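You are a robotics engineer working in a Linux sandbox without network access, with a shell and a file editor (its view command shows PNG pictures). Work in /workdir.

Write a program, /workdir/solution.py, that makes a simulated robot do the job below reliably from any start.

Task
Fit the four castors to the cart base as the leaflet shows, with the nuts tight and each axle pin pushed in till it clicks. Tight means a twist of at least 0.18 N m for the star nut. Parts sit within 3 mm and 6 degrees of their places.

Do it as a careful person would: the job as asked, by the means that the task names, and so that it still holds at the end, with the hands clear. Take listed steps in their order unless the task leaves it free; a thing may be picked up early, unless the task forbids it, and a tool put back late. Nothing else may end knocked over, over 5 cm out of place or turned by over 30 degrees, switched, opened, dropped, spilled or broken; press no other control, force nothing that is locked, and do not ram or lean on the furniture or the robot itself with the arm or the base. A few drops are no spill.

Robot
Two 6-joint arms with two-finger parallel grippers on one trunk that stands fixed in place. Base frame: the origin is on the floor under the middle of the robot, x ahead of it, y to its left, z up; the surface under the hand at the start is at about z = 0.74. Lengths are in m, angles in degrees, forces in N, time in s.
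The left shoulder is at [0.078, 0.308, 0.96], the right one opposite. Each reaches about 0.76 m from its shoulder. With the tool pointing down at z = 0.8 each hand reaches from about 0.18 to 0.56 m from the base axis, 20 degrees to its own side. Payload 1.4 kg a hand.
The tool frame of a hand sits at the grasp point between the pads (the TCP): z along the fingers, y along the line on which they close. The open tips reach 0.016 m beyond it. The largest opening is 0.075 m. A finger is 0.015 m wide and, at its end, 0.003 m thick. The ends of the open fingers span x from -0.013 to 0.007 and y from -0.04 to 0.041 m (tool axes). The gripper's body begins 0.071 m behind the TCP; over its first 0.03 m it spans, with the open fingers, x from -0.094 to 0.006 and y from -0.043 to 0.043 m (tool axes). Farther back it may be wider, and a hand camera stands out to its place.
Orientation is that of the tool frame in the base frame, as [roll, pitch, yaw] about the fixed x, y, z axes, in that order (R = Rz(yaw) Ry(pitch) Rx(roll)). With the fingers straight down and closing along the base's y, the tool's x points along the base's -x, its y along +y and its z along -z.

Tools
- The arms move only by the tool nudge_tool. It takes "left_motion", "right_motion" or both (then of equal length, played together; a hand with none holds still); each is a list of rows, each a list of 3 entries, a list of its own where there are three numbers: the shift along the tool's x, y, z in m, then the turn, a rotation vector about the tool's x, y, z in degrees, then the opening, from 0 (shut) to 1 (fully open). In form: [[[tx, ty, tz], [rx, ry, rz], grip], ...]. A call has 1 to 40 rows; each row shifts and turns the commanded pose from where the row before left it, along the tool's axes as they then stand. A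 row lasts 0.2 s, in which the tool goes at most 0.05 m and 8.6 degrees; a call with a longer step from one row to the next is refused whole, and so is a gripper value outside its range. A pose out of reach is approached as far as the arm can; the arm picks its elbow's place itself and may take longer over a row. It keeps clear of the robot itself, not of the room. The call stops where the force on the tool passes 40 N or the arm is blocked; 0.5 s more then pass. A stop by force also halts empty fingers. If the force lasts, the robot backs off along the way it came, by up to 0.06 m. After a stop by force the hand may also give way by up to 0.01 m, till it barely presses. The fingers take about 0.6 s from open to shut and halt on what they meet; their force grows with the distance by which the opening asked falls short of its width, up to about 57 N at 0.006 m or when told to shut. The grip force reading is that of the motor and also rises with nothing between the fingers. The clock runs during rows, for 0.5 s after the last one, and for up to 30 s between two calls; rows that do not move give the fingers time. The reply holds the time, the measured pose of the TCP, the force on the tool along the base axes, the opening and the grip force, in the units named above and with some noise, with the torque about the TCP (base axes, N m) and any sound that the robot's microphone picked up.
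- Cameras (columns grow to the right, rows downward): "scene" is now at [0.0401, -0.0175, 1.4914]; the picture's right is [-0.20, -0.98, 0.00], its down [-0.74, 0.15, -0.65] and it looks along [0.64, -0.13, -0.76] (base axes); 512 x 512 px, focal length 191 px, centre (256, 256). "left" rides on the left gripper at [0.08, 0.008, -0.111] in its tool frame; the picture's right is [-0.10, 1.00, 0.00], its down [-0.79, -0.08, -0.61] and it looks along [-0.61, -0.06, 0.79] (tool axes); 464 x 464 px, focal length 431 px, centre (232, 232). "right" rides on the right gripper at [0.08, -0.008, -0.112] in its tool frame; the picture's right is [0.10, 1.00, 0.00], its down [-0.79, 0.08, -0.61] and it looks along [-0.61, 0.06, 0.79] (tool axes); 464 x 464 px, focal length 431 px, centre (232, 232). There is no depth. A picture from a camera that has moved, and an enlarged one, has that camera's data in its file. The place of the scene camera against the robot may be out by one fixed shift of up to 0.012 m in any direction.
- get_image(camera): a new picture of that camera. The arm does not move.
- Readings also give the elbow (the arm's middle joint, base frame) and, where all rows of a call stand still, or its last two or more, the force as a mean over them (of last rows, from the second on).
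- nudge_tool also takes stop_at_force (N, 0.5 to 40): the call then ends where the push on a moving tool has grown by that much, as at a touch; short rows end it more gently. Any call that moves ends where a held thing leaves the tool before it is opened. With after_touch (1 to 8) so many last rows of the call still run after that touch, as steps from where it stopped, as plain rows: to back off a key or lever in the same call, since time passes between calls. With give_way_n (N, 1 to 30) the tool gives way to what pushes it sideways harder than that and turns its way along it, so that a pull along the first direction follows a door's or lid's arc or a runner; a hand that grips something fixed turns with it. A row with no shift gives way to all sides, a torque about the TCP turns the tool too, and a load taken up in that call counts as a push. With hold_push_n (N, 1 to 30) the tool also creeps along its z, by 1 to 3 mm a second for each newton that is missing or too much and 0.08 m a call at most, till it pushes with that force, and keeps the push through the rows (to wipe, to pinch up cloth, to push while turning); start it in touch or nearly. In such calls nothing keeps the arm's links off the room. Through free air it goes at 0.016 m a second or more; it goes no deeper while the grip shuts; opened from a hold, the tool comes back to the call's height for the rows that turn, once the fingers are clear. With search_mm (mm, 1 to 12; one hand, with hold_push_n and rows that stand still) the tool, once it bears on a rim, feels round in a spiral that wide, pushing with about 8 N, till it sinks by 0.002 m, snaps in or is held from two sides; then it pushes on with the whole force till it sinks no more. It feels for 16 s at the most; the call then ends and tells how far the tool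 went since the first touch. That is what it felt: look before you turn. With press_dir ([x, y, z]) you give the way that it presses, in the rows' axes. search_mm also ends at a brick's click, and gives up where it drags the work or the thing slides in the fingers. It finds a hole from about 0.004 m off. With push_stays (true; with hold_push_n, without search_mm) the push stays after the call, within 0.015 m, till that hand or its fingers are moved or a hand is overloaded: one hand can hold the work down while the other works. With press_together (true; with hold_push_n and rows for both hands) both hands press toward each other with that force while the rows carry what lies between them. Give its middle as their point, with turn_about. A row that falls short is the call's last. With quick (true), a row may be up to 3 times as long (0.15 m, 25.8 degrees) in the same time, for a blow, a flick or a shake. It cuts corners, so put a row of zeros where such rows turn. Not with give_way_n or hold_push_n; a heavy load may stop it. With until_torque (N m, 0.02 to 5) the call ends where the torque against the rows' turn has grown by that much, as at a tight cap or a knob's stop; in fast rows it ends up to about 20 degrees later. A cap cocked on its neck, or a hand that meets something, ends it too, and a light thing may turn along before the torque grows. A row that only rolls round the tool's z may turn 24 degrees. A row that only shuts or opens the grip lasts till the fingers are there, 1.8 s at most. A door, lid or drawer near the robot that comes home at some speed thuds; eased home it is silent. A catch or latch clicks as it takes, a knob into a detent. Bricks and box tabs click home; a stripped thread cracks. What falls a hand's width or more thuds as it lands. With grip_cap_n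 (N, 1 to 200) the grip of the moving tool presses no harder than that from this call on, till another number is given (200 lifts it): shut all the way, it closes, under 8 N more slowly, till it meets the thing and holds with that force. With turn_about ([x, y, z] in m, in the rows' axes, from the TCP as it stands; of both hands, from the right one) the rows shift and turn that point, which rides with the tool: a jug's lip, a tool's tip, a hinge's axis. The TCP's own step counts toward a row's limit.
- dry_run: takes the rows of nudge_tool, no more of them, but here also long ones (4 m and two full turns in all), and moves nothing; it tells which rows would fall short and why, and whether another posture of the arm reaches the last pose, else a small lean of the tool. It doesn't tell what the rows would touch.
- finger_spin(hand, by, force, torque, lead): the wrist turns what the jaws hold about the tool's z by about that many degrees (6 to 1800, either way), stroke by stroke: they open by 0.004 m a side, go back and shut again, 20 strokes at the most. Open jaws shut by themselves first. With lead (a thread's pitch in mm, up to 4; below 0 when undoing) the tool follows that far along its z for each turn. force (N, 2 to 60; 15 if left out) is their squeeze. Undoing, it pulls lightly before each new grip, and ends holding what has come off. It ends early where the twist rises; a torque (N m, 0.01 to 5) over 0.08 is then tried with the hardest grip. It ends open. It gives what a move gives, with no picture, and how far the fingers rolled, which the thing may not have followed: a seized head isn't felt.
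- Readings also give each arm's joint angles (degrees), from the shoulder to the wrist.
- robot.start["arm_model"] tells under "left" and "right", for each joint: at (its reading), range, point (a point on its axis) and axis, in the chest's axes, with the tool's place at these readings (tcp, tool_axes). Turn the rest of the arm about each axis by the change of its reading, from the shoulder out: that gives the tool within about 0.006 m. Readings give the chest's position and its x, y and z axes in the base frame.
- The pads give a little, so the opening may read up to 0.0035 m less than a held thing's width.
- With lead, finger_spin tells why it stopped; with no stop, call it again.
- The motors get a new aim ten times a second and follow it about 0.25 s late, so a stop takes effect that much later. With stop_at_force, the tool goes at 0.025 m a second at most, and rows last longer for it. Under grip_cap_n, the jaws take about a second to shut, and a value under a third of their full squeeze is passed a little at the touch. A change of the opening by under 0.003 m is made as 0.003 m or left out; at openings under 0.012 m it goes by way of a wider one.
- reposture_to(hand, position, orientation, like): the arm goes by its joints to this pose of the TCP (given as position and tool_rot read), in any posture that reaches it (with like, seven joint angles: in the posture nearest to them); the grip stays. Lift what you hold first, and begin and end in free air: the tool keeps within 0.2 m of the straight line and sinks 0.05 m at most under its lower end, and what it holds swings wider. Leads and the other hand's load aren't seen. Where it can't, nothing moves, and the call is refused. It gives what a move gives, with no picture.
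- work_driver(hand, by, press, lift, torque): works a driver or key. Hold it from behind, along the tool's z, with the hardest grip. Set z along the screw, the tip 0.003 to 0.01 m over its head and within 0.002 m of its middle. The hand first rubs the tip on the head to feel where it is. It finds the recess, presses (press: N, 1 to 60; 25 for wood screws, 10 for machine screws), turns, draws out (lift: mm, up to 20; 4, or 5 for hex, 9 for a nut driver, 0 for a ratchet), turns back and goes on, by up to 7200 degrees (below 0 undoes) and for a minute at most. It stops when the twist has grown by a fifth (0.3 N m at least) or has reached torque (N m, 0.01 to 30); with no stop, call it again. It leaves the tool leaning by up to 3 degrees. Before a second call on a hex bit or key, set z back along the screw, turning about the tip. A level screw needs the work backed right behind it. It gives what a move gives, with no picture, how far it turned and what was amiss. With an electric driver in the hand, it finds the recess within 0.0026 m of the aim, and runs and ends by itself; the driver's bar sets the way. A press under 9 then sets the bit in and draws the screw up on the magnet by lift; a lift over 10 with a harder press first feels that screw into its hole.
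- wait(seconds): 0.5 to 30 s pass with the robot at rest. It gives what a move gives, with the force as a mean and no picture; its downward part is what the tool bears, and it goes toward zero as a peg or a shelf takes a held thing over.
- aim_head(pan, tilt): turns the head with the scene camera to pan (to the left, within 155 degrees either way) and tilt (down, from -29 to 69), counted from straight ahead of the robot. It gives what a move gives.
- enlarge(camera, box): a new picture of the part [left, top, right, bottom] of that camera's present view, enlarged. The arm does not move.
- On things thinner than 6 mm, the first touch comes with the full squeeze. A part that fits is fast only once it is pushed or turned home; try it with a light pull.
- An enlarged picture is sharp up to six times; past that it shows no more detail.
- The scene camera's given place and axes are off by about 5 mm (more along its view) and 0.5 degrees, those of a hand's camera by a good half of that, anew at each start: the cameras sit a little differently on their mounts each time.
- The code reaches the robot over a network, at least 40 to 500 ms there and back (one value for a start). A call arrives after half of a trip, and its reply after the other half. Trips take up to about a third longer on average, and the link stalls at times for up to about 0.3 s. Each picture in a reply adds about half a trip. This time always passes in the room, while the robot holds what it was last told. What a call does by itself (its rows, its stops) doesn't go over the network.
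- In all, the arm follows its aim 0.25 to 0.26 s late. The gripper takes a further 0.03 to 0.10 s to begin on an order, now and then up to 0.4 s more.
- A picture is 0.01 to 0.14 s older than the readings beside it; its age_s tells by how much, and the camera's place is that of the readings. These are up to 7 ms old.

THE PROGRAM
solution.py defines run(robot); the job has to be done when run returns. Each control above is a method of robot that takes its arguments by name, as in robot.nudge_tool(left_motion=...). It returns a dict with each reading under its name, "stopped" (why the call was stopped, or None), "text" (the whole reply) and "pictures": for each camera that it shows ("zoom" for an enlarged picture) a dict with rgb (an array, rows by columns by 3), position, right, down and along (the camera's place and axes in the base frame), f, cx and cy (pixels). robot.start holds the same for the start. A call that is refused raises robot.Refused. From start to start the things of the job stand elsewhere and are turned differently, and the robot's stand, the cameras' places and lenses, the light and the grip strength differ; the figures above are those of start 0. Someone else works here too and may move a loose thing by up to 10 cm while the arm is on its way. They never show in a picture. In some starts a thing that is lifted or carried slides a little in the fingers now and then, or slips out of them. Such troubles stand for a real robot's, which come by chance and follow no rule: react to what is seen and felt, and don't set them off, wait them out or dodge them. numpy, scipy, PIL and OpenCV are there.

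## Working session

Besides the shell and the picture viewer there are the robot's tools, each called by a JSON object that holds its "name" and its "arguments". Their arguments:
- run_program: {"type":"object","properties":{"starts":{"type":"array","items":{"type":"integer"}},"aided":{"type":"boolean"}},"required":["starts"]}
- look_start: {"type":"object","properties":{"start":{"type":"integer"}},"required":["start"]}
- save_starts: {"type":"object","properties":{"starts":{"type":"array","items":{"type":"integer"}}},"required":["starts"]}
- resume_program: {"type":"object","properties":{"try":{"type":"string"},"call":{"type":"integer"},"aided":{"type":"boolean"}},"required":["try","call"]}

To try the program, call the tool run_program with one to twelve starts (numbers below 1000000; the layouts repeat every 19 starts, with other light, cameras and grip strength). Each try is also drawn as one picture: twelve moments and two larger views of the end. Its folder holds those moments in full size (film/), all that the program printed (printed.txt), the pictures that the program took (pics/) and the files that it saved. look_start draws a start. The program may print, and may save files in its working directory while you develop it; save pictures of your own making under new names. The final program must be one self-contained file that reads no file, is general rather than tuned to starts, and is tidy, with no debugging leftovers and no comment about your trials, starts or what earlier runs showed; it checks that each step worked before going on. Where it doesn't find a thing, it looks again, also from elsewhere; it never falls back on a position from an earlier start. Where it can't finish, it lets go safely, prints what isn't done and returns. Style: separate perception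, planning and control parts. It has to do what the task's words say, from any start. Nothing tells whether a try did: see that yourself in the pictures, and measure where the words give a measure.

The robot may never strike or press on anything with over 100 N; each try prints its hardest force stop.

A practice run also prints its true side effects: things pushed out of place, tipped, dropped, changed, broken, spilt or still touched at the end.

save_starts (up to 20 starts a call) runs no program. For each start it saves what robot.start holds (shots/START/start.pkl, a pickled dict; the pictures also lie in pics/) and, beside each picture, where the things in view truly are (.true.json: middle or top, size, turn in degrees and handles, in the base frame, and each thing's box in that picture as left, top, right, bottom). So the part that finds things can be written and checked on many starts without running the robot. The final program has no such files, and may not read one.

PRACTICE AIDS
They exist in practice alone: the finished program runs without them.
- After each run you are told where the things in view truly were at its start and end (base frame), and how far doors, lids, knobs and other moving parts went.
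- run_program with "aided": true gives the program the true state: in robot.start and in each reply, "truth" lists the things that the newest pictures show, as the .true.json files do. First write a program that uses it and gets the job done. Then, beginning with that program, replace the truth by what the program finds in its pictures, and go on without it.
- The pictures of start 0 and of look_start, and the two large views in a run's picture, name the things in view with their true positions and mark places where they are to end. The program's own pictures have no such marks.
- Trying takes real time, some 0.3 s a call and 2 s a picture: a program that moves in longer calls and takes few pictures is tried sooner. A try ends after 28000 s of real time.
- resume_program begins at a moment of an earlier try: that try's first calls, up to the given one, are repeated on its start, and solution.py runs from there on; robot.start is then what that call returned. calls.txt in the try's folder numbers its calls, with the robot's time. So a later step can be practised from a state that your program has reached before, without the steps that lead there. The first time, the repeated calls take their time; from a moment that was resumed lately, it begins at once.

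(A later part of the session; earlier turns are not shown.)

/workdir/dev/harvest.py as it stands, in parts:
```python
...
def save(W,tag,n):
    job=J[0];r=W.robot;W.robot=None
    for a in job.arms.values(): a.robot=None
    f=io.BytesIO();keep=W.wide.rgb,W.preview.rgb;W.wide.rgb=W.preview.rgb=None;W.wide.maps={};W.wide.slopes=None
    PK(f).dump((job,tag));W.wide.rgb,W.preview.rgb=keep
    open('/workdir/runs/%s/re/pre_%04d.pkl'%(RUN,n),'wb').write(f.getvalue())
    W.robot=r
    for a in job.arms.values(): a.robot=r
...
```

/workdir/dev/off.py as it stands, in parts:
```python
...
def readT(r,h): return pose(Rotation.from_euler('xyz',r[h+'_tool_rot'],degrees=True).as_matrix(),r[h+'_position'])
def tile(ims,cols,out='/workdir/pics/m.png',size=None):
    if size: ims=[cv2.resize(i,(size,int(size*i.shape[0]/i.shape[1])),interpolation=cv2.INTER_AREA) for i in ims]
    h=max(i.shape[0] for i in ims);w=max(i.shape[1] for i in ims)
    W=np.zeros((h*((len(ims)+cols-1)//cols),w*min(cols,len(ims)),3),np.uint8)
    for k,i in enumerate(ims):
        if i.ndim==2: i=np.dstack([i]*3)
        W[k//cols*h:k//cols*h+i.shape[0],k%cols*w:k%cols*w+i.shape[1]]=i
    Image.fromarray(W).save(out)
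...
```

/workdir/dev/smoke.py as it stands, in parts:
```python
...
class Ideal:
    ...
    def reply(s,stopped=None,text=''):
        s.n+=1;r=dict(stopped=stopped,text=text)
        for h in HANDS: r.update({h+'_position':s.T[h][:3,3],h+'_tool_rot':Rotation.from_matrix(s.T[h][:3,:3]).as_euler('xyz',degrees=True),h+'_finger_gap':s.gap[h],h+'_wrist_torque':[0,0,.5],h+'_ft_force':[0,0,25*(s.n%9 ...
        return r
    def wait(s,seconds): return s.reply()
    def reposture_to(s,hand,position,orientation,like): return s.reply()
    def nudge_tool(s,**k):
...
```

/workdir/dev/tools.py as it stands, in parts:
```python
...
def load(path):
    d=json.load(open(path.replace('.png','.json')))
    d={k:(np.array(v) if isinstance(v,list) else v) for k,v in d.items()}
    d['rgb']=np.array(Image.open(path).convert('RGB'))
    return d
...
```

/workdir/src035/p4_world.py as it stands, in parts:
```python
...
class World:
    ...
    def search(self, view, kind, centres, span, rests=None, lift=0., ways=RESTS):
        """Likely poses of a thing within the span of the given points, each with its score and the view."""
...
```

{"name": "run_program", "arguments": {"starts": [158,159,160,161,162,163,164,165,166,167,168,169]}}

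```text
start 158: the program ran to its end; ended at 2543 s after 1782 calls; force stops 0; side effects: none; picture: runs/035_start158/film.png
truly, at the start (base frame, m): cart base middle [0.545, -0.08, 0.773], turned -90.0 degrees; bumper pad middle [0.392, 0.298, 0.753], turned -90.0 degrees; castor fork middle [0.392, 0.16, 0.771], turned -90.0 degrees; castor wheel middle [0.392, -0.301, 0.776], turned -90.0 degrees; bumper pad middle [0.474, 0.298, 0.753], turned -90.0 degrees; castor fork middle [0.474, 0.16, 0.771], turned -90.0 degrees; castor wheel middle [0.474, -0.301, 0.776], turned -90.0 degrees; bumper pad middle [0.556, 0.298, 0.753], turned -90.0 degrees; castor fork middle [0.556, 0.16, 0.771], turned -90.0 degrees; castor wheel middle [0.556, -0.301, 0.776], turned -90.0 degrees; bumper pad middle [0.67, 0.305, 0.753], turned 94.0 degrees; castor fork middle [0.638, 0.16, 0.771], turned -90.0 degrees; castor wheel middle [0.638, -0.301, 0.776], turned -90.0 degrees; star nut middle [0.384, -0.428, 0.757], turned 66.0 degrees; axle pin middle [0.397, -0.385, 0.763], turned -90.0 degrees; star nut middle [0.455, -0.42, 0.757], turned 12.0 degrees
truly, at the end (base frame, m): cart base middle [0.433, -0.098, 0.773], turned -90.0 degrees; bumper pad middle [0.512, -0.195, 0.779], turned 90.0 degrees; castor fork middle [0.512, -0.2, 0.805], turned 90.0 degrees; castor wheel middle [0.511, -0.225, 0.817], turned -90.0 degrees; bumper pad middle [0.511, 0.0, 0.779], turned -90.0 degrees; castor fork middle [0.511, 0.004, 0.805], turned -90.0 degrees; castor wheel middle [0.511, 0.029, 0.817], turned -90.0 degrees; bumper pad middle [0.355, -0.194, 0.779], turned -90.0 degrees; castor fork middle [0.355, -0.2, 0.805], turned 90.0 degrees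; castor wheel middle [0.354, -0.225, 0.817], turned -90.0 degrees; bumper pad middle [0.356, -0.001, 0.779], turned 90.0 degrees; castor fork middle [0.355, 0.005, 0.805], turned -90.0 degrees; castor wheel middle [0.356, 0.03, 0.817], turned -90.0 degrees; star nut middle [0.511, -0.165, 0.795], turned 44.0 degrees; axle pin middle [0.519, -0.225, 0.818], turned 90.0 degrees; star nut middle [0.355, -0.165, 0.795], turned 69.0 degrees
All four castors are fitted.

start 159: the program ran to its end; ended at 2826 s after 1786 calls; force stops 0; side effects: none; picture: runs/035_start159/film.png
truly, at the start (base frame, m): cart base middle [0.55, 0.024, 0.773], turned -91.0 degrees; bumper pad middle [0.401, 0.404, 0.753], turned -91.0 degrees; castor fork middle [0.4, 0.266, 0.771], turned -91.0 degrees; castor wheel middle [0.394, -0.195, 0.776], turned -91.0 degrees; bumper pad middle [0.483, 0.403, 0.753], turned -91.0 degrees; castor fork middle [0.482, 0.265, 0.771], turned -91.0 degrees; castor wheel middle [0.476, -0.196, 0.776], turned -91.0 degrees; bumper pad middle [0.565, 0.402, 0.753], turned -91.0 degrees; castor fork middle [0.564, 0.264, 0.771], turned -91.0 degrees; castor wheel middle [0.558, -0.197, 0.776], turned -91.0 degrees; castor fork middle [0.646, 0.263, 0.771], turned -91.0 degrees; castor wheel middle [0.64, -0.198, 0.776], turned -91.0 degrees; star nut middle [0.388, -0.459, 0.748], turned 170.0 degrees; axle pin middle [0.398, -0.279, 0.763], turned -91.0 degrees; star nut middle [0.338, -0.434, 0.748], turned -98.0 degrees; axle pin middle [0.48, -0.28, 0.763], turned -91.0 degrees
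truly, at the end (base frame, m): cart base middle [0.438, 0.013, 0.773], turned -90.0 degrees; bumper pad middle [0.515, -0.083, 0.779], turned 90.0 degrees; castor fork middle [0.516, -0.089, 0.805], turned 90.0 degrees; castor wheel middle [0.516, -0.114, 0.817], turned -90.0 degrees; bumper pad middle [0.516, 0.111, 0.779], turned 90.0 degrees; castor fork middle [0.516, 0.116, 0.805], turned -90.0 degrees; castor wheel middle [0.516, 0.141, 0.817], turned -90.0 degrees; bumper pad middle [0.36, -0.083, 0.779], turned 90.0 degrees; castor fork middle [0.36, -0.088, 0.805], turned 90.0 degrees; castor wheel middle [0.359, -0.113, 0.817], turned -90.0 degrees; bumper pad middle [0.36, 0.111, 0.779], turned 90.0 degrees; castor fork middle [0.36, 0.116, 0.805], turned -90.0 degrees; castor wheel middle [0.361, 0.141, 0.817], turned -90.0 degrees; star nut middle [0.516, 0.08, 0.795], turned -138.0 degrees; star nut middle [0.516, -0.054, 0.795], turned -53.0 degrees; star nut middle [0.36, -0.054, 0.795], turned 16.0 degrees
All four castors are fitted.

start 160: the program ran to its end; ended at 3260 s after 1773 calls; force stops 0; side effects: none; picture: runs/035_start160/film.png
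truly, at the start (base frame, m): cart base middle [0.546, -0.028, 0.773], turned -90.0 degrees; bumper pad middle [0.356, 0.369, 0.753], turned 61.0 degrees; castor fork middle [0.395, 0.214, 0.771], turned -90.0 degrees; castor wheel middle [0.392, -0.247, 0.776], turned -90.0 degrees; bumper pad middle [0.478, 0.351, 0.753], turned -90.0 degrees; castor fork middle [0.477, 0.213, 0.771], turned -90.0 degrees; castor wheel middle [0.474, -0.248, 0.776], turned -90.0 degrees; bumper pad middle [0.56, 0.35, 0.753], turned -90.0 degrees; castor fork middle [0.559, 0.212, 0.771], turned -90.0 degrees; castor wheel middle [0.556, -0.248, 0.776], turned -90.0 degrees; bumper pad middle [0.676, 0.338, 0.753], turned 107.0 degrees; castor fork middle [0.641, 0.212, 0.771], turned -90.0 degrees; castor wheel middle [0.638, -0.249, 0.776], turned -90.0 degrees; star nut middle [0.449, -0.509, 0.748], turned 47.0 degrees; axle pin middle [0.396, -0.332, 0.763], turned -90.0 degrees; star nut middle [0.421, -0.429, 0.757], turned 52.0 degrees
truly, at the end (base frame, m): cart base middle [0.424, -0.026, 0.773], turned -90.0 degrees; bumper pad middle [0.503, -0.123, 0.779], turned 90.0 degrees; castor fork middle [0.503, -0.128, 0.805], turned 90.0 degrees; castor wheel middle [0.502, -0.153, 0.817], turned -90.0 degrees; bumper pad middle [0.501, 0.072, 0.779], turned 90.0 degrees; castor fork middle [0.501, 0.077, 0.805], turned -90.0 degrees; castor wheel middle [0.502, 0.102, 0.817], turned -90.0 degrees; bumper pad middle [0.346, -0.122, 0.779], turned 90.0 degrees; castor fork middle [0.346, -0.127, 0.805], turned 89.0 degrees; castor wheel middle [0.345, -0.152, 0.817], turned -91.0 degrees; bumper pad middle [0.346, 0.072, 0.779], turned -90.0 degrees; castor fork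 middle [0.346, 0.077, 0.805], turned -90.0 degrees; castor wheel middle [0.347, 0.102, 0.817], turned -90.0 degrees; star nut middle [0.502, 0.042, 0.795], turned 93.0 degrees; star nut middle [0.502, -0.092, 0.795], turned 74.0 degrees; star nut middle [0.346, -0.093, 0.795], turned -77.0 degrees
All four castors are fitted.

start 161: the program ran to its end; ended at 2750 s after 1847 calls; force stops 0; side effects: none; picture: runs/035_start161/film.png
truly, at the start (base frame, m): cart base middle [0.545, -0.03, 0.773], turned -90.0 degrees; bumper pad middle [0.364, 0.333, 0.753], turned -159.0 degrees; castor fork middle [0.392, 0.21, 0.771], turned -90.0 degrees; castor wheel middle [0.392, -0.251, 0.776], turned -90.0 degrees; bumper pad middle [0.474, 0.348, 0.753], turned -90.0 degrees; castor fork middle [0.474, 0.21, 0.771], turned -90.0 degrees; castor wheel middle [0.474, -0.251, 0.776], turned -90.0 degrees; bumper pad middle [0.556, 0.348, 0.753], turned -90.0 degrees; castor fork middle [0.556, 0.21, 0.771], turned -90.0 degrees; castor wheel middle [0.556, -0.251, 0.776], turned -90.0 degrees; bumper pad middle [0.679, 0.34, 0.753], turned -62.0 degrees; castor fork middle [0.638, 0.21, 0.771], turned -90.0 degrees; castor wheel middle [0.638, -0.251, 0.776], turned -90.0 degrees; star nut middle [0.416, -0.395, 0.757], turned -14.0 degrees; axle pin middle [0.397, -0.335, 0.763], turned -90.0 degrees; star nut middle [0.4, -0.479, 0.749], turned 156.0 degrees
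truly, at the end (base frame, m): cart base middle [0.435, -0.01, 0.773], turned -90.0 degrees; bumper pad middle [0.513, -0.107, 0.779], turned 90.0 degrees; castor fork middle [0.514, -0.112, 0.805], turned 90.0 degrees; castor wheel middle [0.513, -0.137, 0.817], turned -90.0 degrees; bumper pad middle [0.513, 0.087, 0.779], turned -90.0 degrees; castor fork middle [0.513, 0.093, 0.805], turned -90.0 degrees; castor wheel middle [0.514, 0.118, 0.817], turned -90.0 degrees; bumper pad middle [0.356, -0.106, 0.779], turned -90.0 degrees; castor fork middle [0.357, -0.111, 0.805], turned 90.0 degrees; castor wheel middle [0.356, -0.136, 0.817], turned -90.0 degrees; bumper pad middle [0.357, 0.087, 0.779], turned -90.0 degrees; castor fork middle [0.357, 0.093, 0.805], turned -90.0 degrees; castor wheel middle [0.357, 0.118, 0.817], turned -90.0 degrees; star nut middle [0.357, -0.077, 0.795], turned -35.0 degrees; star nut middle [0.513, 0.057, 0.795], turned -99.0 degrees; star nut middle [0.513, -0.077, 0.795], turned -60.0 degrees
All four castors are fitted.

start 162: the program ran to its end; ended at 2695 s after 1876 calls; force stops 0; side effects: none; picture: runs/035_start162/film.png
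truly, at the start (base frame, m): cart base middle [0.545, 0.07, 0.773], turned -90.0 degrees; bumper pad middle [0.392, 0.448, 0.753], turned -90.0 degrees; castor fork middle [0.392, 0.31, 0.771], turned -90.0 degrees; castor wheel middle [0.392, -0.151, 0.776], turned -90.0 degrees; bumper pad middle [0.474, 0.448, 0.753], turned -90.0 degrees; castor fork middle [0.474, 0.31, 0.771], turned -90.0 degrees; castor wheel middle [0.474, -0.151, 0.776], turned -90.0 degrees; bumper pad middle [0.556, 0.448, 0.753], turned -90.0 degrees; castor fork middle [0.556, 0.31, 0.771], turned -90.0 degrees; castor wheel middle [0.556, -0.151, 0.776], turned -90.0 degrees; bumper pad middle [0.684, 0.438, 0.753], turned -14.0 degrees; castor fork middle [0.638, 0.31, 0.771], turned -90.0 degrees; castor wheel middle [0.638, -0.151, 0.776], turned -90.0 degrees; star nut middle [0.476, -0.381, 0.749], turned -150.0 degrees; axle pin middle [0.397, -0.235, 0.763], turned -90.0 degrees; star nut middle [0.521, -0.288, 0.757], turned -46.0 degrees
truly, at the end (base frame, m): cart base middle [0.422, 0.047, 0.773], turned -88.0 degrees; bumper pad middle [0.502, -0.047, 0.779], turned 92.0 degrees; castor fork middle [0.503, -0.052, 0.805], turned 91.0 degrees; castor wheel middle [0.503, -0.077, 0.817], turned -89.0 degrees; bumper pad middle [0.497, 0.147, 0.779], turned 91.0 degrees; castor fork middle [0.497, 0.152, 0.805], turned -89.0 degrees; castor wheel middle [0.497, 0.177, 0.817], turned -89.0 degrees; bumper pad middle [0.346, -0.051, 0.779], turned -88.0 degrees; castor fork middle [0.347, -0.056, 0.805], turned 92.0 degrees; castor wheel middle [0.347, -0.081, 0.817], turned -88.0 degrees; bumper pad middle [0.341, 0.143, 0.779], turned -89.0 degrees; castor fork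 middle [0.341, 0.147, 0.805], turned -87.0 degrees; castor wheel middle [0.341, 0.172, 0.817], turned -87.0 degrees; star nut middle [0.498, 0.116, 0.795], turned -101.0 degrees; star nut middle [0.346, -0.022, 0.795], turned -67.0 degrees; star nut middle [0.502, -0.018, 0.795], turned -50.0 degrees
All four castors are fitted.

start 163: the program ran to its end; ended at 3443 s after 1881 calls; force stops 0; side effects: none; picture: runs/035_start163/film.png
truly, at the start (base frame, m): cart base middle [0.545, -0.03, 0.773], turned -90.0 degrees; bumper pad middle [0.392, 0.348, 0.753], turned -90.0 degrees; castor fork middle [0.392, 0.21, 0.771], turned -90.0 degrees; castor wheel middle [0.392, -0.251, 0.776], turned -90.0 degrees; bumper pad middle [0.474, 0.348, 0.753], turned -90.0 degrees; castor fork middle [0.474, 0.21, 0.771], turned -90.0 degrees; castor wheel middle [0.474, -0.251, 0.776], turned -90.0 degrees; bumper pad middle [0.556, 0.348, 0.753], turned -90.0 degrees; castor fork middle [0.556, 0.21, 0.771], turned -90.0 degrees; castor wheel middle [0.556, -0.251, 0.776], turned -90.0 degrees; bumper pad middle [0.681, 0.315, 0.753], turned -179.0 degrees; castor fork middle [0.638, 0.21, 0.771], turned -90.0 degrees; castor wheel middle [0.638, -0.251, 0.776], turned -90.0 degrees; star nut middle [0.512, -0.469, 0.757], turned -43.0 degrees; axle pin middle [0.397, -0.335, 0.763], turned -90.0 degrees; star nut middle [0.412, -0.485, 0.748], turned -170.0 degrees
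truly, at the end (base frame, m): cart base middle [0.42, -0.015, 0.773], turned -91.0 degrees; bumper pad middle [0.497, -0.113, 0.779], turned -92.0 degrees; castor fork middle [0.497, -0.119, 0.805], turned 90.0 degrees; castor wheel middle [0.496, -0.144, 0.817], turned -90.0 degrees; bumper pad middle [0.5, 0.081, 0.779], turned -91.0 degrees; castor fork middle [0.499, 0.086, 0.805], turned -91.0 degrees; castor wheel middle [0.5, 0.111, 0.817], turned -91.0 degrees; bumper pad middle [0.341, -0.111, 0.779], turned -91.0 degrees; castor fork middle [0.34, -0.116, 0.805], turned 90.0 degrees; castor wheel middle [0.339, -0.141, 0.817], turned -90.0 degrees; bumper pad middle [0.344, 0.083, 0.779], turned 90.0 degrees; castor fork middle [0.343, 0.088, 0.805], turned -91.0 degrees; castor wheel middle [0.344, 0.113, 0.817], turned -91.0 degrees; star nut middle [0.499, 0.051, 0.795], turned -3.0 degrees; star nut middle [0.497, -0.083, 0.795], turned 23.0 degrees; star nut middle [0.341, -0.082, 0.795], turned 34.0 degrees
All four castors are fitted.

start 164: the program ran to its end; ended at 2967 s after 1798 calls; force stops 0; side effects: none; picture: runs/035_start164/film.png
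truly, at the start (base frame, m): cart base middle [0.542, -0.05, 0.773], turned 95.0 degrees; bumper pad middle [0.359, 0.359, 0.753], turned 57.0 degrees; castor fork middle [0.392, 0.21, 0.771], turned -90.0 degrees; castor wheel middle [0.392, -0.251, 0.776], turned -90.0 degrees; bumper pad middle [0.474, 0.348, 0.753], turned -90.0 degrees; castor fork middle [0.474, 0.21, 0.771], turned -90.0 degrees; castor wheel middle [0.474, -0.251, 0.776], turned -90.0 degrees; bumper pad middle [0.556, 0.348, 0.753], turned -90.0 degrees; castor fork middle [0.556, 0.21, 0.771], turned -90.0 degrees; castor wheel middle [0.556, -0.251, 0.776], turned -90.0 degrees; bumper pad middle [0.638, 0.348, 0.753], turned -90.0 degrees; castor fork middle [0.638, 0.21, 0.771], turned -90.0 degrees; castor wheel middle [0.638, -0.251, 0.776], turned -90.0 degrees; star nut middle [0.421, -0.429, 0.757], turned 166.0 degrees; axle pin middle [0.397, -0.335, 0.763], turned -90.0 degrees; star nut middle [0.328, -0.46, 0.751], turned -59.0 degrees
truly, at the end (base frame, m): cart base middle [0.42, -0.01, 0.773], turned 95.0 degrees; bumper pad middle [0.505, -0.101, 0.779], turned 95.0 degrees; castor fork middle [0.506, -0.106, 0.805], turned 94.0 degrees; castor wheel middle [0.508, -0.131, 0.817], turned -86.0 degrees; bumper pad middle [0.491, 0.092, 0.779], turned 95.0 degrees; castor fork middle [0.489, 0.099, 0.805], turned -86.0 degrees; castor wheel middle [0.488, 0.123, 0.817], turned -86.0 degrees; bumper pad middle [0.351, -0.113, 0.779], turned 95.0 degrees; castor fork middle [0.35, -0.118, 0.805], turned 96.0 degrees; castor wheel middle [0.352, -0.143, 0.817], turned -84.0 degrees; bumper pad middle [0.335, 0.08, 0.779], turned 95.0 degrees; castor fork middle [0.333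, 0.085, 0.805], turned -85.0 degrees; castor wheel middle [0.332, 0.11, 0.817], turned -85.0 degrees; star nut middle [0.492, 0.063, 0.795], turned -162.0 degrees; star nut middle [0.503, -0.07, 0.795], turned 91.0 degrees; star nut middle [0.347, -0.083, 0.795], turned -47.0 degrees
All four castors are fitted.

start 165: the program ran to its end; ended at 2764 s after 1836 calls; force stops 0; side effects: none; picture: runs/035_start165/film.png
truly, at the start (base frame, m): cart base middle [0.545, -0.03, 0.773], turned -90.0 degrees; bumper pad middle [0.396, 0.358, 0.753], turned -100.0 degrees; castor fork middle [0.392, 0.21, 0.771], turned -90.0 degrees; castor wheel middle [0.392, -0.251, 0.776], turned -90.0 degrees; bumper pad middle [0.474, 0.348, 0.753], turned -90.0 degrees; castor fork middle [0.474, 0.21, 0.771], turned -90.0 degrees; castor wheel middle [0.474, -0.251, 0.776], turned -90.0 degrees; bumper pad middle [0.556, 0.348, 0.753], turned -90.0 degrees; castor fork middle [0.556, 0.21, 0.771], turned -90.0 degrees; castor wheel middle [0.556, -0.251, 0.776], turned -90.0 degrees; bumper pad middle [0.673, 0.37, 0.753], turned -44.0 degrees; castor fork middle [0.638, 0.21, 0.771], turned -90.0 degrees; castor wheel middle [0.638, -0.251, 0.776], turned -90.0 degrees; star nut middle [0.404, -0.456, 0.757], turned 11.0 degrees; axle pin middle [0.397, -0.335, 0.763], turned -90.0 degrees; star nut middle [0.331, -0.458, 0.752], turned -43.0 degrees
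truly, at the end (base frame, m): cart base middle [0.428, -0.007, 0.773], turned -91.0 degrees; bumper pad middle [0.504, -0.105, 0.779], turned -91.0 degrees; castor fork middle [0.506, -0.11, 0.805], turned 89.0 degrees; castor wheel middle [0.505, -0.135, 0.817], turned -91.0 degrees; bumper pad middle [0.507, 0.089, 0.779], turned 89.0 degrees; castor fork middle [0.507, 0.095, 0.805], turned -91.0 degrees; castor wheel middle [0.508, 0.12, 0.817], turned -91.0 degrees; bumper pad middle [0.348, -0.102, 0.779], turned 89.0 degrees; castor fork middle [0.35, -0.108, 0.805], turned 89.0 degrees; castor wheel middle [0.348, -0.133, 0.817], turned -91.0 degrees; bumper pad middle [0.351, 0.09, 0.779], turned 89.0 degrees; castor fork middle [0.351, 0.096, 0.805], turned -91.0 degrees; castor wheel middle [0.352, 0.121, 0.817], turned -91.0 degrees; star nut middle [0.507, 0.059, 0.795], turned 55.0 degrees; star nut middle [0.505, -0.075, 0.795], turned 100.0 degrees; star nut middle [0.349, -0.073, 0.795], turned 99.0 degrees
All four castors are fitted.

start 166: the program ran to its end; ended at 2870 s after 2113 calls; force stops 0; side effects: none; picture: runs/035_start166/film.png
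truly, at the start (base frame, m): cart base middle [0.545, -0.03, 0.773], turned -90.0 degrees; bumper pad middle [0.392, 0.348, 0.753], turned -90.0 degrees; castor fork middle [0.392, 0.21, 0.771], turned -90.0 degrees; castor wheel middle [0.392, -0.251, 0.776], turned -90.0 degrees; bumper pad middle [0.474, 0.348, 0.753], turned -90.0 degrees; castor fork middle [0.474, 0.21, 0.771], turned -90.0 degrees; castor wheel middle [0.474, -0.251, 0.776], turned -90.0 degrees; bumper pad middle [0.556, 0.348, 0.753], turned -90.0 degrees; castor fork middle [0.556, 0.21, 0.771], turned -90.0 degrees; castor wheel middle [0.556, -0.251, 0.776], turned -90.0 degrees; bumper pad middle [0.655, 0.318, 0.753], turned 21.0 degrees; castor fork middle [0.638, 0.21, 0.771], turned -90.0 degrees; castor wheel middle [0.638, -0.251, 0.776], turned -90.0 degrees; star nut middle [0.411, -0.504, 0.748], turned -16.0 degrees; axle pin middle [0.397, -0.335, 0.763], turned -90.0 degrees; star nut middle [0.537, -0.483, 0.751], turned -66.0 degrees
truly, at the end (base frame, m): cart base middle [0.43, -0.016, 0.773], turned -90.0 degrees; bumper pad middle [0.509, -0.113, 0.779], turned -90.0 degrees; castor fork middle [0.508, -0.118, 0.805], turned 91.0 degrees; castor wheel middle [0.508, -0.143, 0.817], turned -89.0 degrees; bumper pad middle [0.508, 0.082, 0.779], turned 90.0 degrees; castor fork middle [0.507, 0.087, 0.805], turned -90.0 degrees; castor wheel middle [0.508, 0.112, 0.817], turned -90.0 degrees; bumper pad middle [0.353, -0.112, 0.779], turned 90.0 degrees; castor fork middle [0.353, -0.117, 0.805], turned 90.0 degrees; castor wheel middle [0.352, -0.142, 0.817], turned -90.0 degrees; bumper pad middle [0.352, 0.082, 0.779], turned -90.0 degrees; castor fork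 middle [0.351, 0.086, 0.805], turned -89.0 degrees; castor wheel middle [0.352, 0.111, 0.817], turned -89.0 degrees; star nut middle [0.508, -0.083, 0.795], turned 21.0 degrees; star nut middle [0.352, -0.083, 0.795], turned 27.0 degrees; star nut middle [0.508, 0.051, 0.795], turned 0.0 degrees
All four castors are fitted.

start 167: the program ran to its end; ended at 2711 s after 1975 calls; force stops 0; side effects: none; picture: runs/035_start167/film.png
truly, at the start (base frame, m): cart base middle [0.545, -0.03, 0.773], turned -90.0 degrees; bumper pad middle [0.36, 0.363, 0.753], turned 172.0 degrees; castor fork middle [0.392, 0.21, 0.771], turned -90.0 degrees; castor wheel middle [0.392, -0.251, 0.776], turned -90.0 degrees; bumper pad middle [0.474, 0.348, 0.753], turned -90.0 degrees; castor fork middle [0.474, 0.21, 0.771], turned -90.0 degrees; castor wheel middle [0.474, -0.251, 0.776], turned -90.0 degrees; bumper pad middle [0.556, 0.348, 0.753], turned -90.0 degrees; castor fork middle [0.556, 0.21, 0.771], turned -90.0 degrees; castor wheel middle [0.556, -0.251, 0.776], turned -90.0 degrees; bumper pad middle [0.638, 0.348, 0.753], turned -90.0 degrees; castor fork middle [0.638, 0.21, 0.771], turned -90.0 degrees; castor wheel middle [0.638, -0.251, 0.776], turned -90.0 degrees; star nut middle [0.4, -0.376, 0.757], turned -62.0 degrees; axle pin middle [0.397, -0.335, 0.763], turned -90.0 degrees; star nut middle [0.484, -0.376, 0.757], turned -143.0 degrees
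truly, at the end (base frame, m): cart base middle [0.414, -0.028, 0.773], turned -90.0 degrees; bumper pad middle [0.493, -0.126, 0.779], turned 90.0 degrees; castor fork middle [0.493, -0.131, 0.805], turned 90.0 degrees; castor wheel middle [0.492, -0.156, 0.817], turned -90.0 degrees; bumper pad middle [0.493, 0.069, 0.779], turned 90.0 degrees; castor fork middle [0.491, 0.074, 0.805], turned -90.0 degrees; castor wheel middle [0.492, 0.099, 0.817], turned -90.0 degrees; bumper pad middle [0.337, -0.125, 0.779], turned 90.0 degrees; castor fork middle [0.336, -0.131, 0.805], turned 90.0 degrees; castor wheel middle [0.335, -0.156, 0.817], turned -90.0 degrees; bumper pad middle [0.337, 0.069, 0.779], turned 90.0 degrees; castor fork middle [0.335, 0.074, 0.805], turned -90.0 degrees; castor wheel middle [0.336, 0.099, 0.817], turned -90.0 degrees; star nut middle [0.492, -0.095, 0.795], turned -44.0 degrees; star nut middle [0.336, -0.095, 0.795], turned -127.0 degrees; star nut middle [0.492, 0.039, 0.795], turned -154.0 degrees
All four castors are fitted.

start 168: the program ran to its end; ended at 2558 s after 1737 calls; force stops 0; side effects: none; picture: runs/035_start168/film.png
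truly, at the start (base frame, m): cart base middle [0.545, 0.02, 0.773], turned -90.0 degrees; bumper pad middle [0.392, 0.398, 0.753], turned -90.0 degrees; castor fork middle [0.392, 0.26, 0.771], turned -90.0 degrees; castor wheel middle [0.392, -0.201, 0.776], turned -90.0 degrees; bumper pad middle [0.474, 0.398, 0.753], turned -90.0 degrees; castor fork middle [0.474, 0.26, 0.771], turned -90.0 degrees; castor wheel middle [0.474, -0.201, 0.776], turned -90.0 degrees; bumper pad middle [0.556, 0.398, 0.753], turned -90.0 degrees; castor fork middle [0.556, 0.26, 0.771], turned -90.0 degrees; castor wheel middle [0.556, -0.201, 0.776], turned -90.0 degrees; castor fork middle [0.638, 0.26, 0.771], turned -90.0 degrees; castor wheel middle [0.638, -0.201, 0.776], turned -90.0 degrees; star nut middle [0.41, -0.323, 0.757], turned 147.0 degrees; axle pin middle [0.397, -0.285, 0.763], turned -90.0 degrees; star nut middle [0.347, -0.454, 0.748], turned -106.0 degrees; axle pin middle [0.479, -0.285, 0.763], turned -90.0 degrees
truly, at the end (base frame, m): cart base middle [0.417, 0.017, 0.773], turned -90.0 degrees; bumper pad middle [0.496, -0.08, 0.779], turned 90.0 degrees; castor fork middle [0.495, -0.085, 0.805], turned 91.0 degrees; castor wheel middle [0.495, -0.11, 0.817], turned -89.0 degrees; bumper pad middle [0.495, 0.114, 0.779], turned 90.0 degrees; castor fork middle [0.494, 0.12, 0.805], turned -90.0 degrees; castor wheel middle [0.495, 0.145, 0.817], turned -90.0 degrees; bumper pad middle [0.339, -0.081, 0.779], turned 90.0 degrees; castor fork middle [0.339, -0.085, 0.805], turned 90.0 degrees; castor wheel middle [0.338, -0.11, 0.817], turned -90.0 degrees; bumper pad middle [0.339, 0.113, 0.779], turned 90.0 degrees; castor fork middle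 [0.338, 0.119, 0.805], turned -90.0 degrees; castor wheel middle [0.339, 0.144, 0.817], turned -90.0 degrees; star nut middle [0.495, 0.084, 0.795], turned -156.0 degrees; star nut middle [0.495, -0.05, 0.795], turned 100.0 degrees; star nut middle [0.339, 0.084, 0.795], turned -155.0 degrees
All four castors are fitted.

start 169: the program ran to its end; ended at 2443 s after 1722 calls; force stops 0; side effects: none; picture: runs/035_start169/film.png
truly, at the start (base frame, m): cart base middle [0.545, -0.03, 0.773], turned -90.0 degrees; bumper pad middle [0.353, 0.356, 0.753], turned -70.0 degrees; castor fork middle [0.392, 0.21, 0.771], turned -90.0 degrees; castor wheel middle [0.392, -0.251, 0.776], turned -90.0 degrees; bumper pad middle [0.474, 0.348, 0.753], turned -90.0 degrees; castor fork middle [0.474, 0.21, 0.771], turned -90.0 degrees; castor wheel middle [0.474, -0.251, 0.776], turned -90.0 degrees; bumper pad middle [0.556, 0.348, 0.753], turned -90.0 degrees; castor fork middle [0.556, 0.21, 0.771], turned -90.0 degrees; castor wheel middle [0.556, -0.251, 0.776], turned -90.0 degrees; bumper pad middle [0.638, 0.348, 0.753], turned -90.0 degrees; castor fork middle [0.638, 0.21, 0.771], turned -90.0 degrees; castor wheel middle [0.638, -0.251, 0.776], turned -90.0 degrees; star nut middle [0.357, -0.454, 0.757], turned -171.0 degrees; axle pin middle [0.397, -0.335, 0.763], turned -90.0 degrees; star nut middle [0.344, -0.296, 0.757], turned -117.0 degrees
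truly, at the end (base frame, m): cart base middle [0.42, -0.03, 0.773], turned -90.0 degrees; bumper pad middle [0.497, -0.128, 0.779], turned -90.0 degrees; castor fork middle [0.498, -0.133, 0.805], turned 90.0 degrees; castor wheel middle [0.497, -0.158, 0.817], turned -90.0 degrees; bumper pad middle [0.497, 0.066, 0.779], turned 90.0 degrees; castor fork middle [0.497, 0.072, 0.805], turned -90.0 degrees; castor wheel middle [0.498, 0.097, 0.817], turned -90.0 degrees; bumper pad middle [0.341, -0.128, 0.779], turned 90.0 degrees; castor fork middle [0.341, -0.132, 0.805], turned 90.0 degrees; castor wheel middle [0.34, -0.157, 0.817], turned -90.0 degrees; bumper pad middle [0.341, 0.066, 0.779], turned 90.0 degrees; castor fork middle [0.341, 0.072, 0.805], turned -90.0 degrees; castor wheel middle [0.342, 0.097, 0.817], turned -90.0 degrees; star nut middle [0.498, 0.036, 0.795], turned -127.0 degrees; star nut middle [0.497, -0.098, 0.795], turned 66.0 degrees; star nut middle [0.341, -0.097, 0.795], turned 110.0 degrees
All four castors are fitted.
```

```bash
cd /workdir && md5sum solution.py runs/035_start158/solution.py; ls runs/035_start158 runs/035_start158/film; ls runs/035_start158/pics | tail -12; python3 -c "
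from PIL import Image
import glob
print(Image.open('runs/035_start158/film.png').size)
for f in sorted(glob.glob('runs/035_start158/film/*.png'))[-3:]: print(f,Image.open(f).size)"; cat runs/035_start1*/printed.txt
```

```text
66832bec309f0d1e3bdd926cfc510a49  solution.py
66832bec309f0d1e3bdd926cfc510a49  runs/035_start158/solution.py
runs/035_start158:
calls.txt
film
film.png
pics
printed.txt
solution.py

runs/035_start158/film:
00_0s.png
01_77s.png
02_129s.png
03_248s.png
04_380s.png
05_655s.png
06_807s.png
07_1114s.png
08_1373s.png
09_1877s.png
10_2193s.png
11_2543s.png
929_right.json
929_right.png
935_right.json
935_right.png
949_right.json
949_right.png
968_right.json
968_right.png
981_right.json
981_right.png
996_right.json
996_right.png
(1280, 1000)
runs/035_start158/film/09_1877s.png (640, 400)
runs/035_start158/film/10_2193s.png (640, 400)
runs/035_start158/film/11_2543s.png (640, 400)
All four castors are fitted.
All four castors are fitted.
All four castors are fitted.
All four castors are fitted.
All four castors are fitted.
All four castors are fitted.
All four castors are fitted.
All four castors are fitted.
All four castors are fitted.
All four castors are fitted.
All four castors are fitted.
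All four castors are fitted.
```

View /workdir/runs/035_start158/film.png

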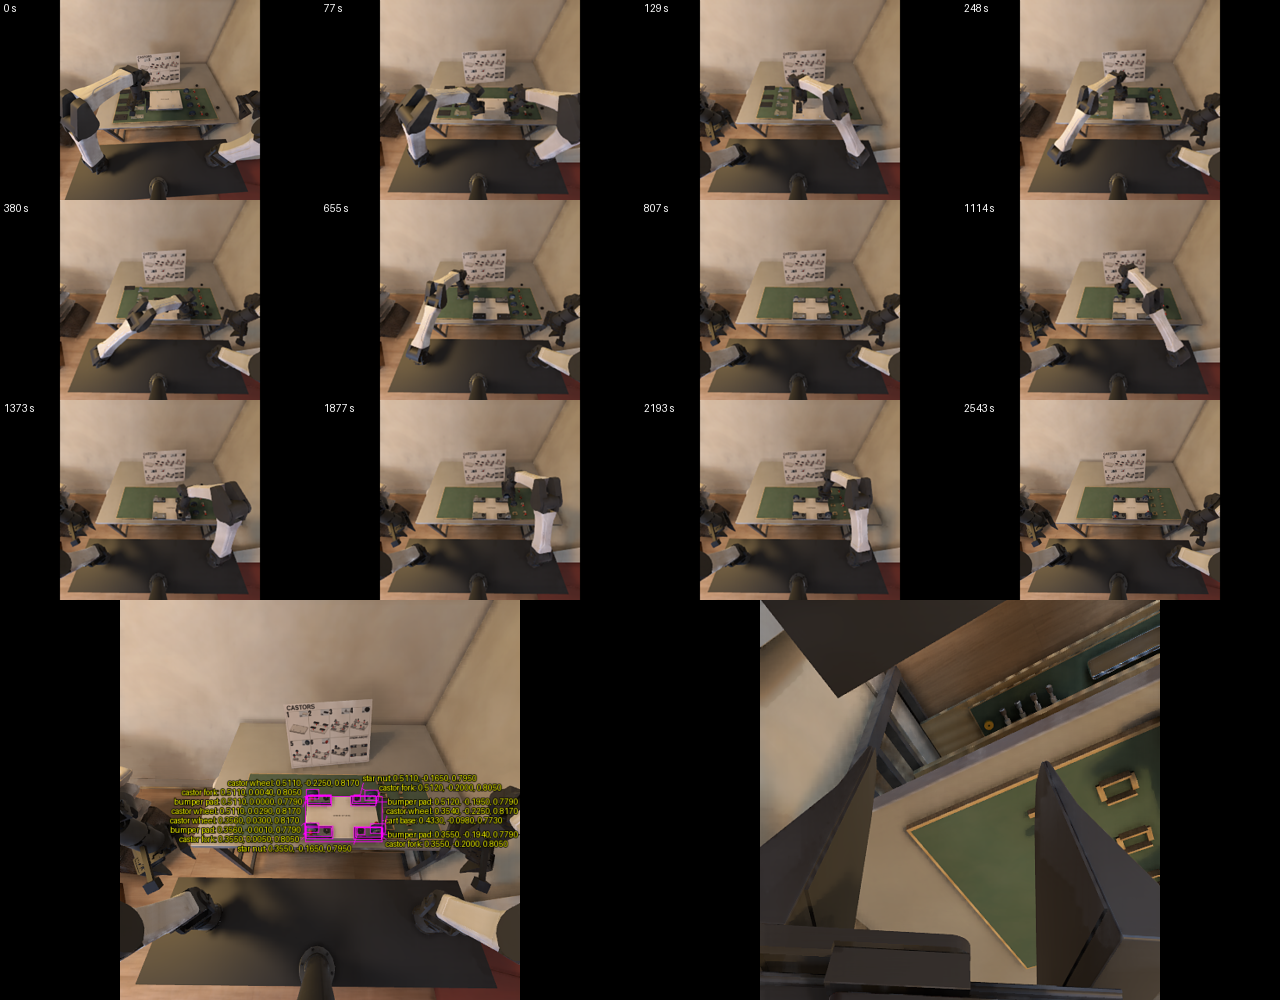

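```bash
cd /workdir && cat > dev/t66.py <<'EOF'
import glob,json,re,numpy as np,cv2
from PIL import Image
B={158:(.433,-.098),159:(.438,.013),160:(.424,-.026),161:(.435,-.01),162:(.422,.047),163:(.42,-.015),164:(.42,-.01),165:(.428,-.007),166:(.43,-.016),167:(.414,-.028),168:(.417,.017),169:(.42,-.03)}
tiles=[]
for s,(bx,by) in B.items():
    d='runs/035_start%d/'%s
    fs=sorted(glob.glob(d+'pics/*zoom*.png'),key=lambda f:int(re.search(r'/(\d+)_',f.split('pics')[1]).group(1)))
    calls=[l.split()[-1] for l in open(d+'calls.txt') if l.strip()]
    print(s,'zooms',len(fs),'last',fs[-1].split('/')[-1],'of',len(calls),'enlarge',calls.count('enlarge'),'reposture',calls.count('reposture_to'))
    X,Y=np.meshgrid(bx+np.linspace(.135,-.135,300),by+np.linspace(.18,-.18,400),indexing='ij')
    P=np.stack([X,Y,np.full_like(X,.805)],-1);out=np.zeros((300,400,3),np.uint8);best=np.full((300,400),1e9)
    for f in fs[-4:]:
        j=json.load(open(f[:-4]+'.json'));im=np.array(Image.open(f).convert('RGB'))
        Q=P-j['position'];z=Q@j['along'];u=Q@j['right']/z*j['f']+j['cx'];v=Q@j['down']/z*j['f']+j['cy']
        r=np.maximum(abs(u/im.shape[1]-.5),abs(v/im.shape[0]-.5));m=(r<best)&(r<.5)
        out[m]=cv2.remap(im,u.astype('f4'),v.astype('f4'),cv2.INTER_CUBIC)[m];best[m]=r[m]
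    out=(255*(out/255.)**.7).astype(np.uint8);cv2.putText(out,str(s),(180,20),0,.6,(255,255,0),2);tiles.append(out)
Image.fromarray(np.vstack([np.hstack(tiles[i:i+3]) for i in range(0,12,3)])).save('pics/m.png')
EOF
python3 dev/t66.py
```

```text
158 zooms 26 last 1856_zoom.png of 1782 enlarge 26 reposture 2
159 zooms 26 last 1861_zoom.png of 1786 enlarge 26 reposture 4
160 zooms 35 last 1849_zoom.png of 1773 enlarge 35 reposture 5
161 zooms 30 last 1921_zoom.png of 1847 enlarge 30 reposture 3
162 zooms 26 last 1949_zoom.png of 1876 enlarge 26 reposture 1
163 zooms 31 last 1960_zoom.png of 1881 enlarge 31 reposture 8
164 zooms 30 last 1874_zoom.png of 1798 enlarge 30 reposture 5
165 zooms 26 last 1910_zoom.png of 1836 enlarge 26 reposture 1
166 zooms 34 last 2189_zoom.png of 2113 enlarge 34 reposture 1
167 zooms 26 last 2048_zoom.png of 1975 enlarge 26 reposture 3
168 zooms 26 last 1809_zoom.png of 1737 enlarge 26 reposture 1
169 zooms 26 last 1795_zoom.png of 1722 enlarge 26 reposture 2
```

View /workdir/pics/m.png

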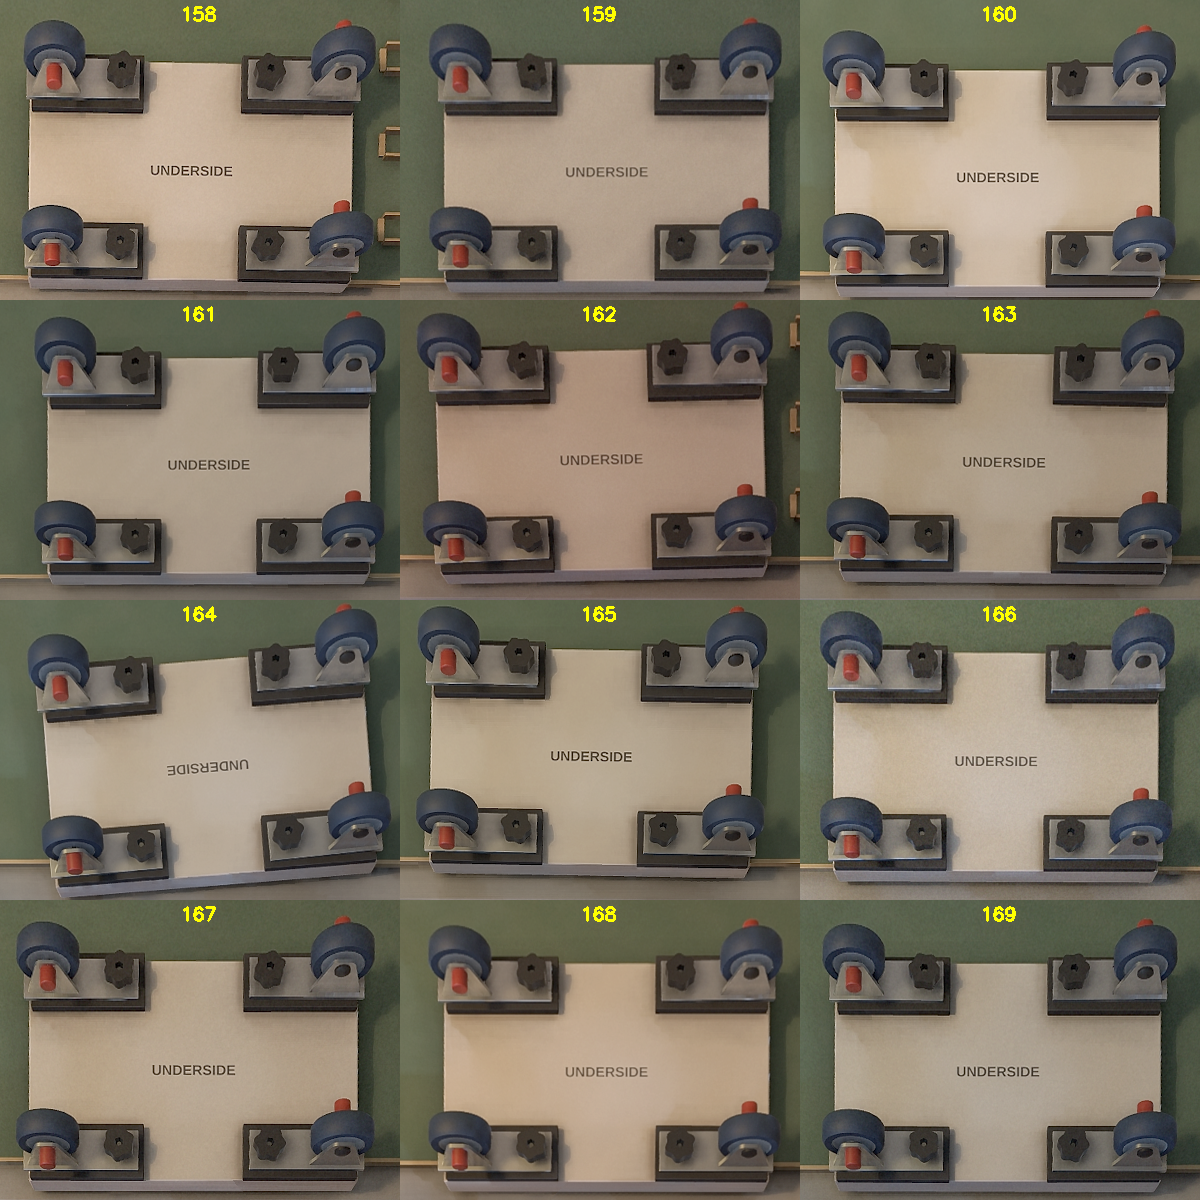

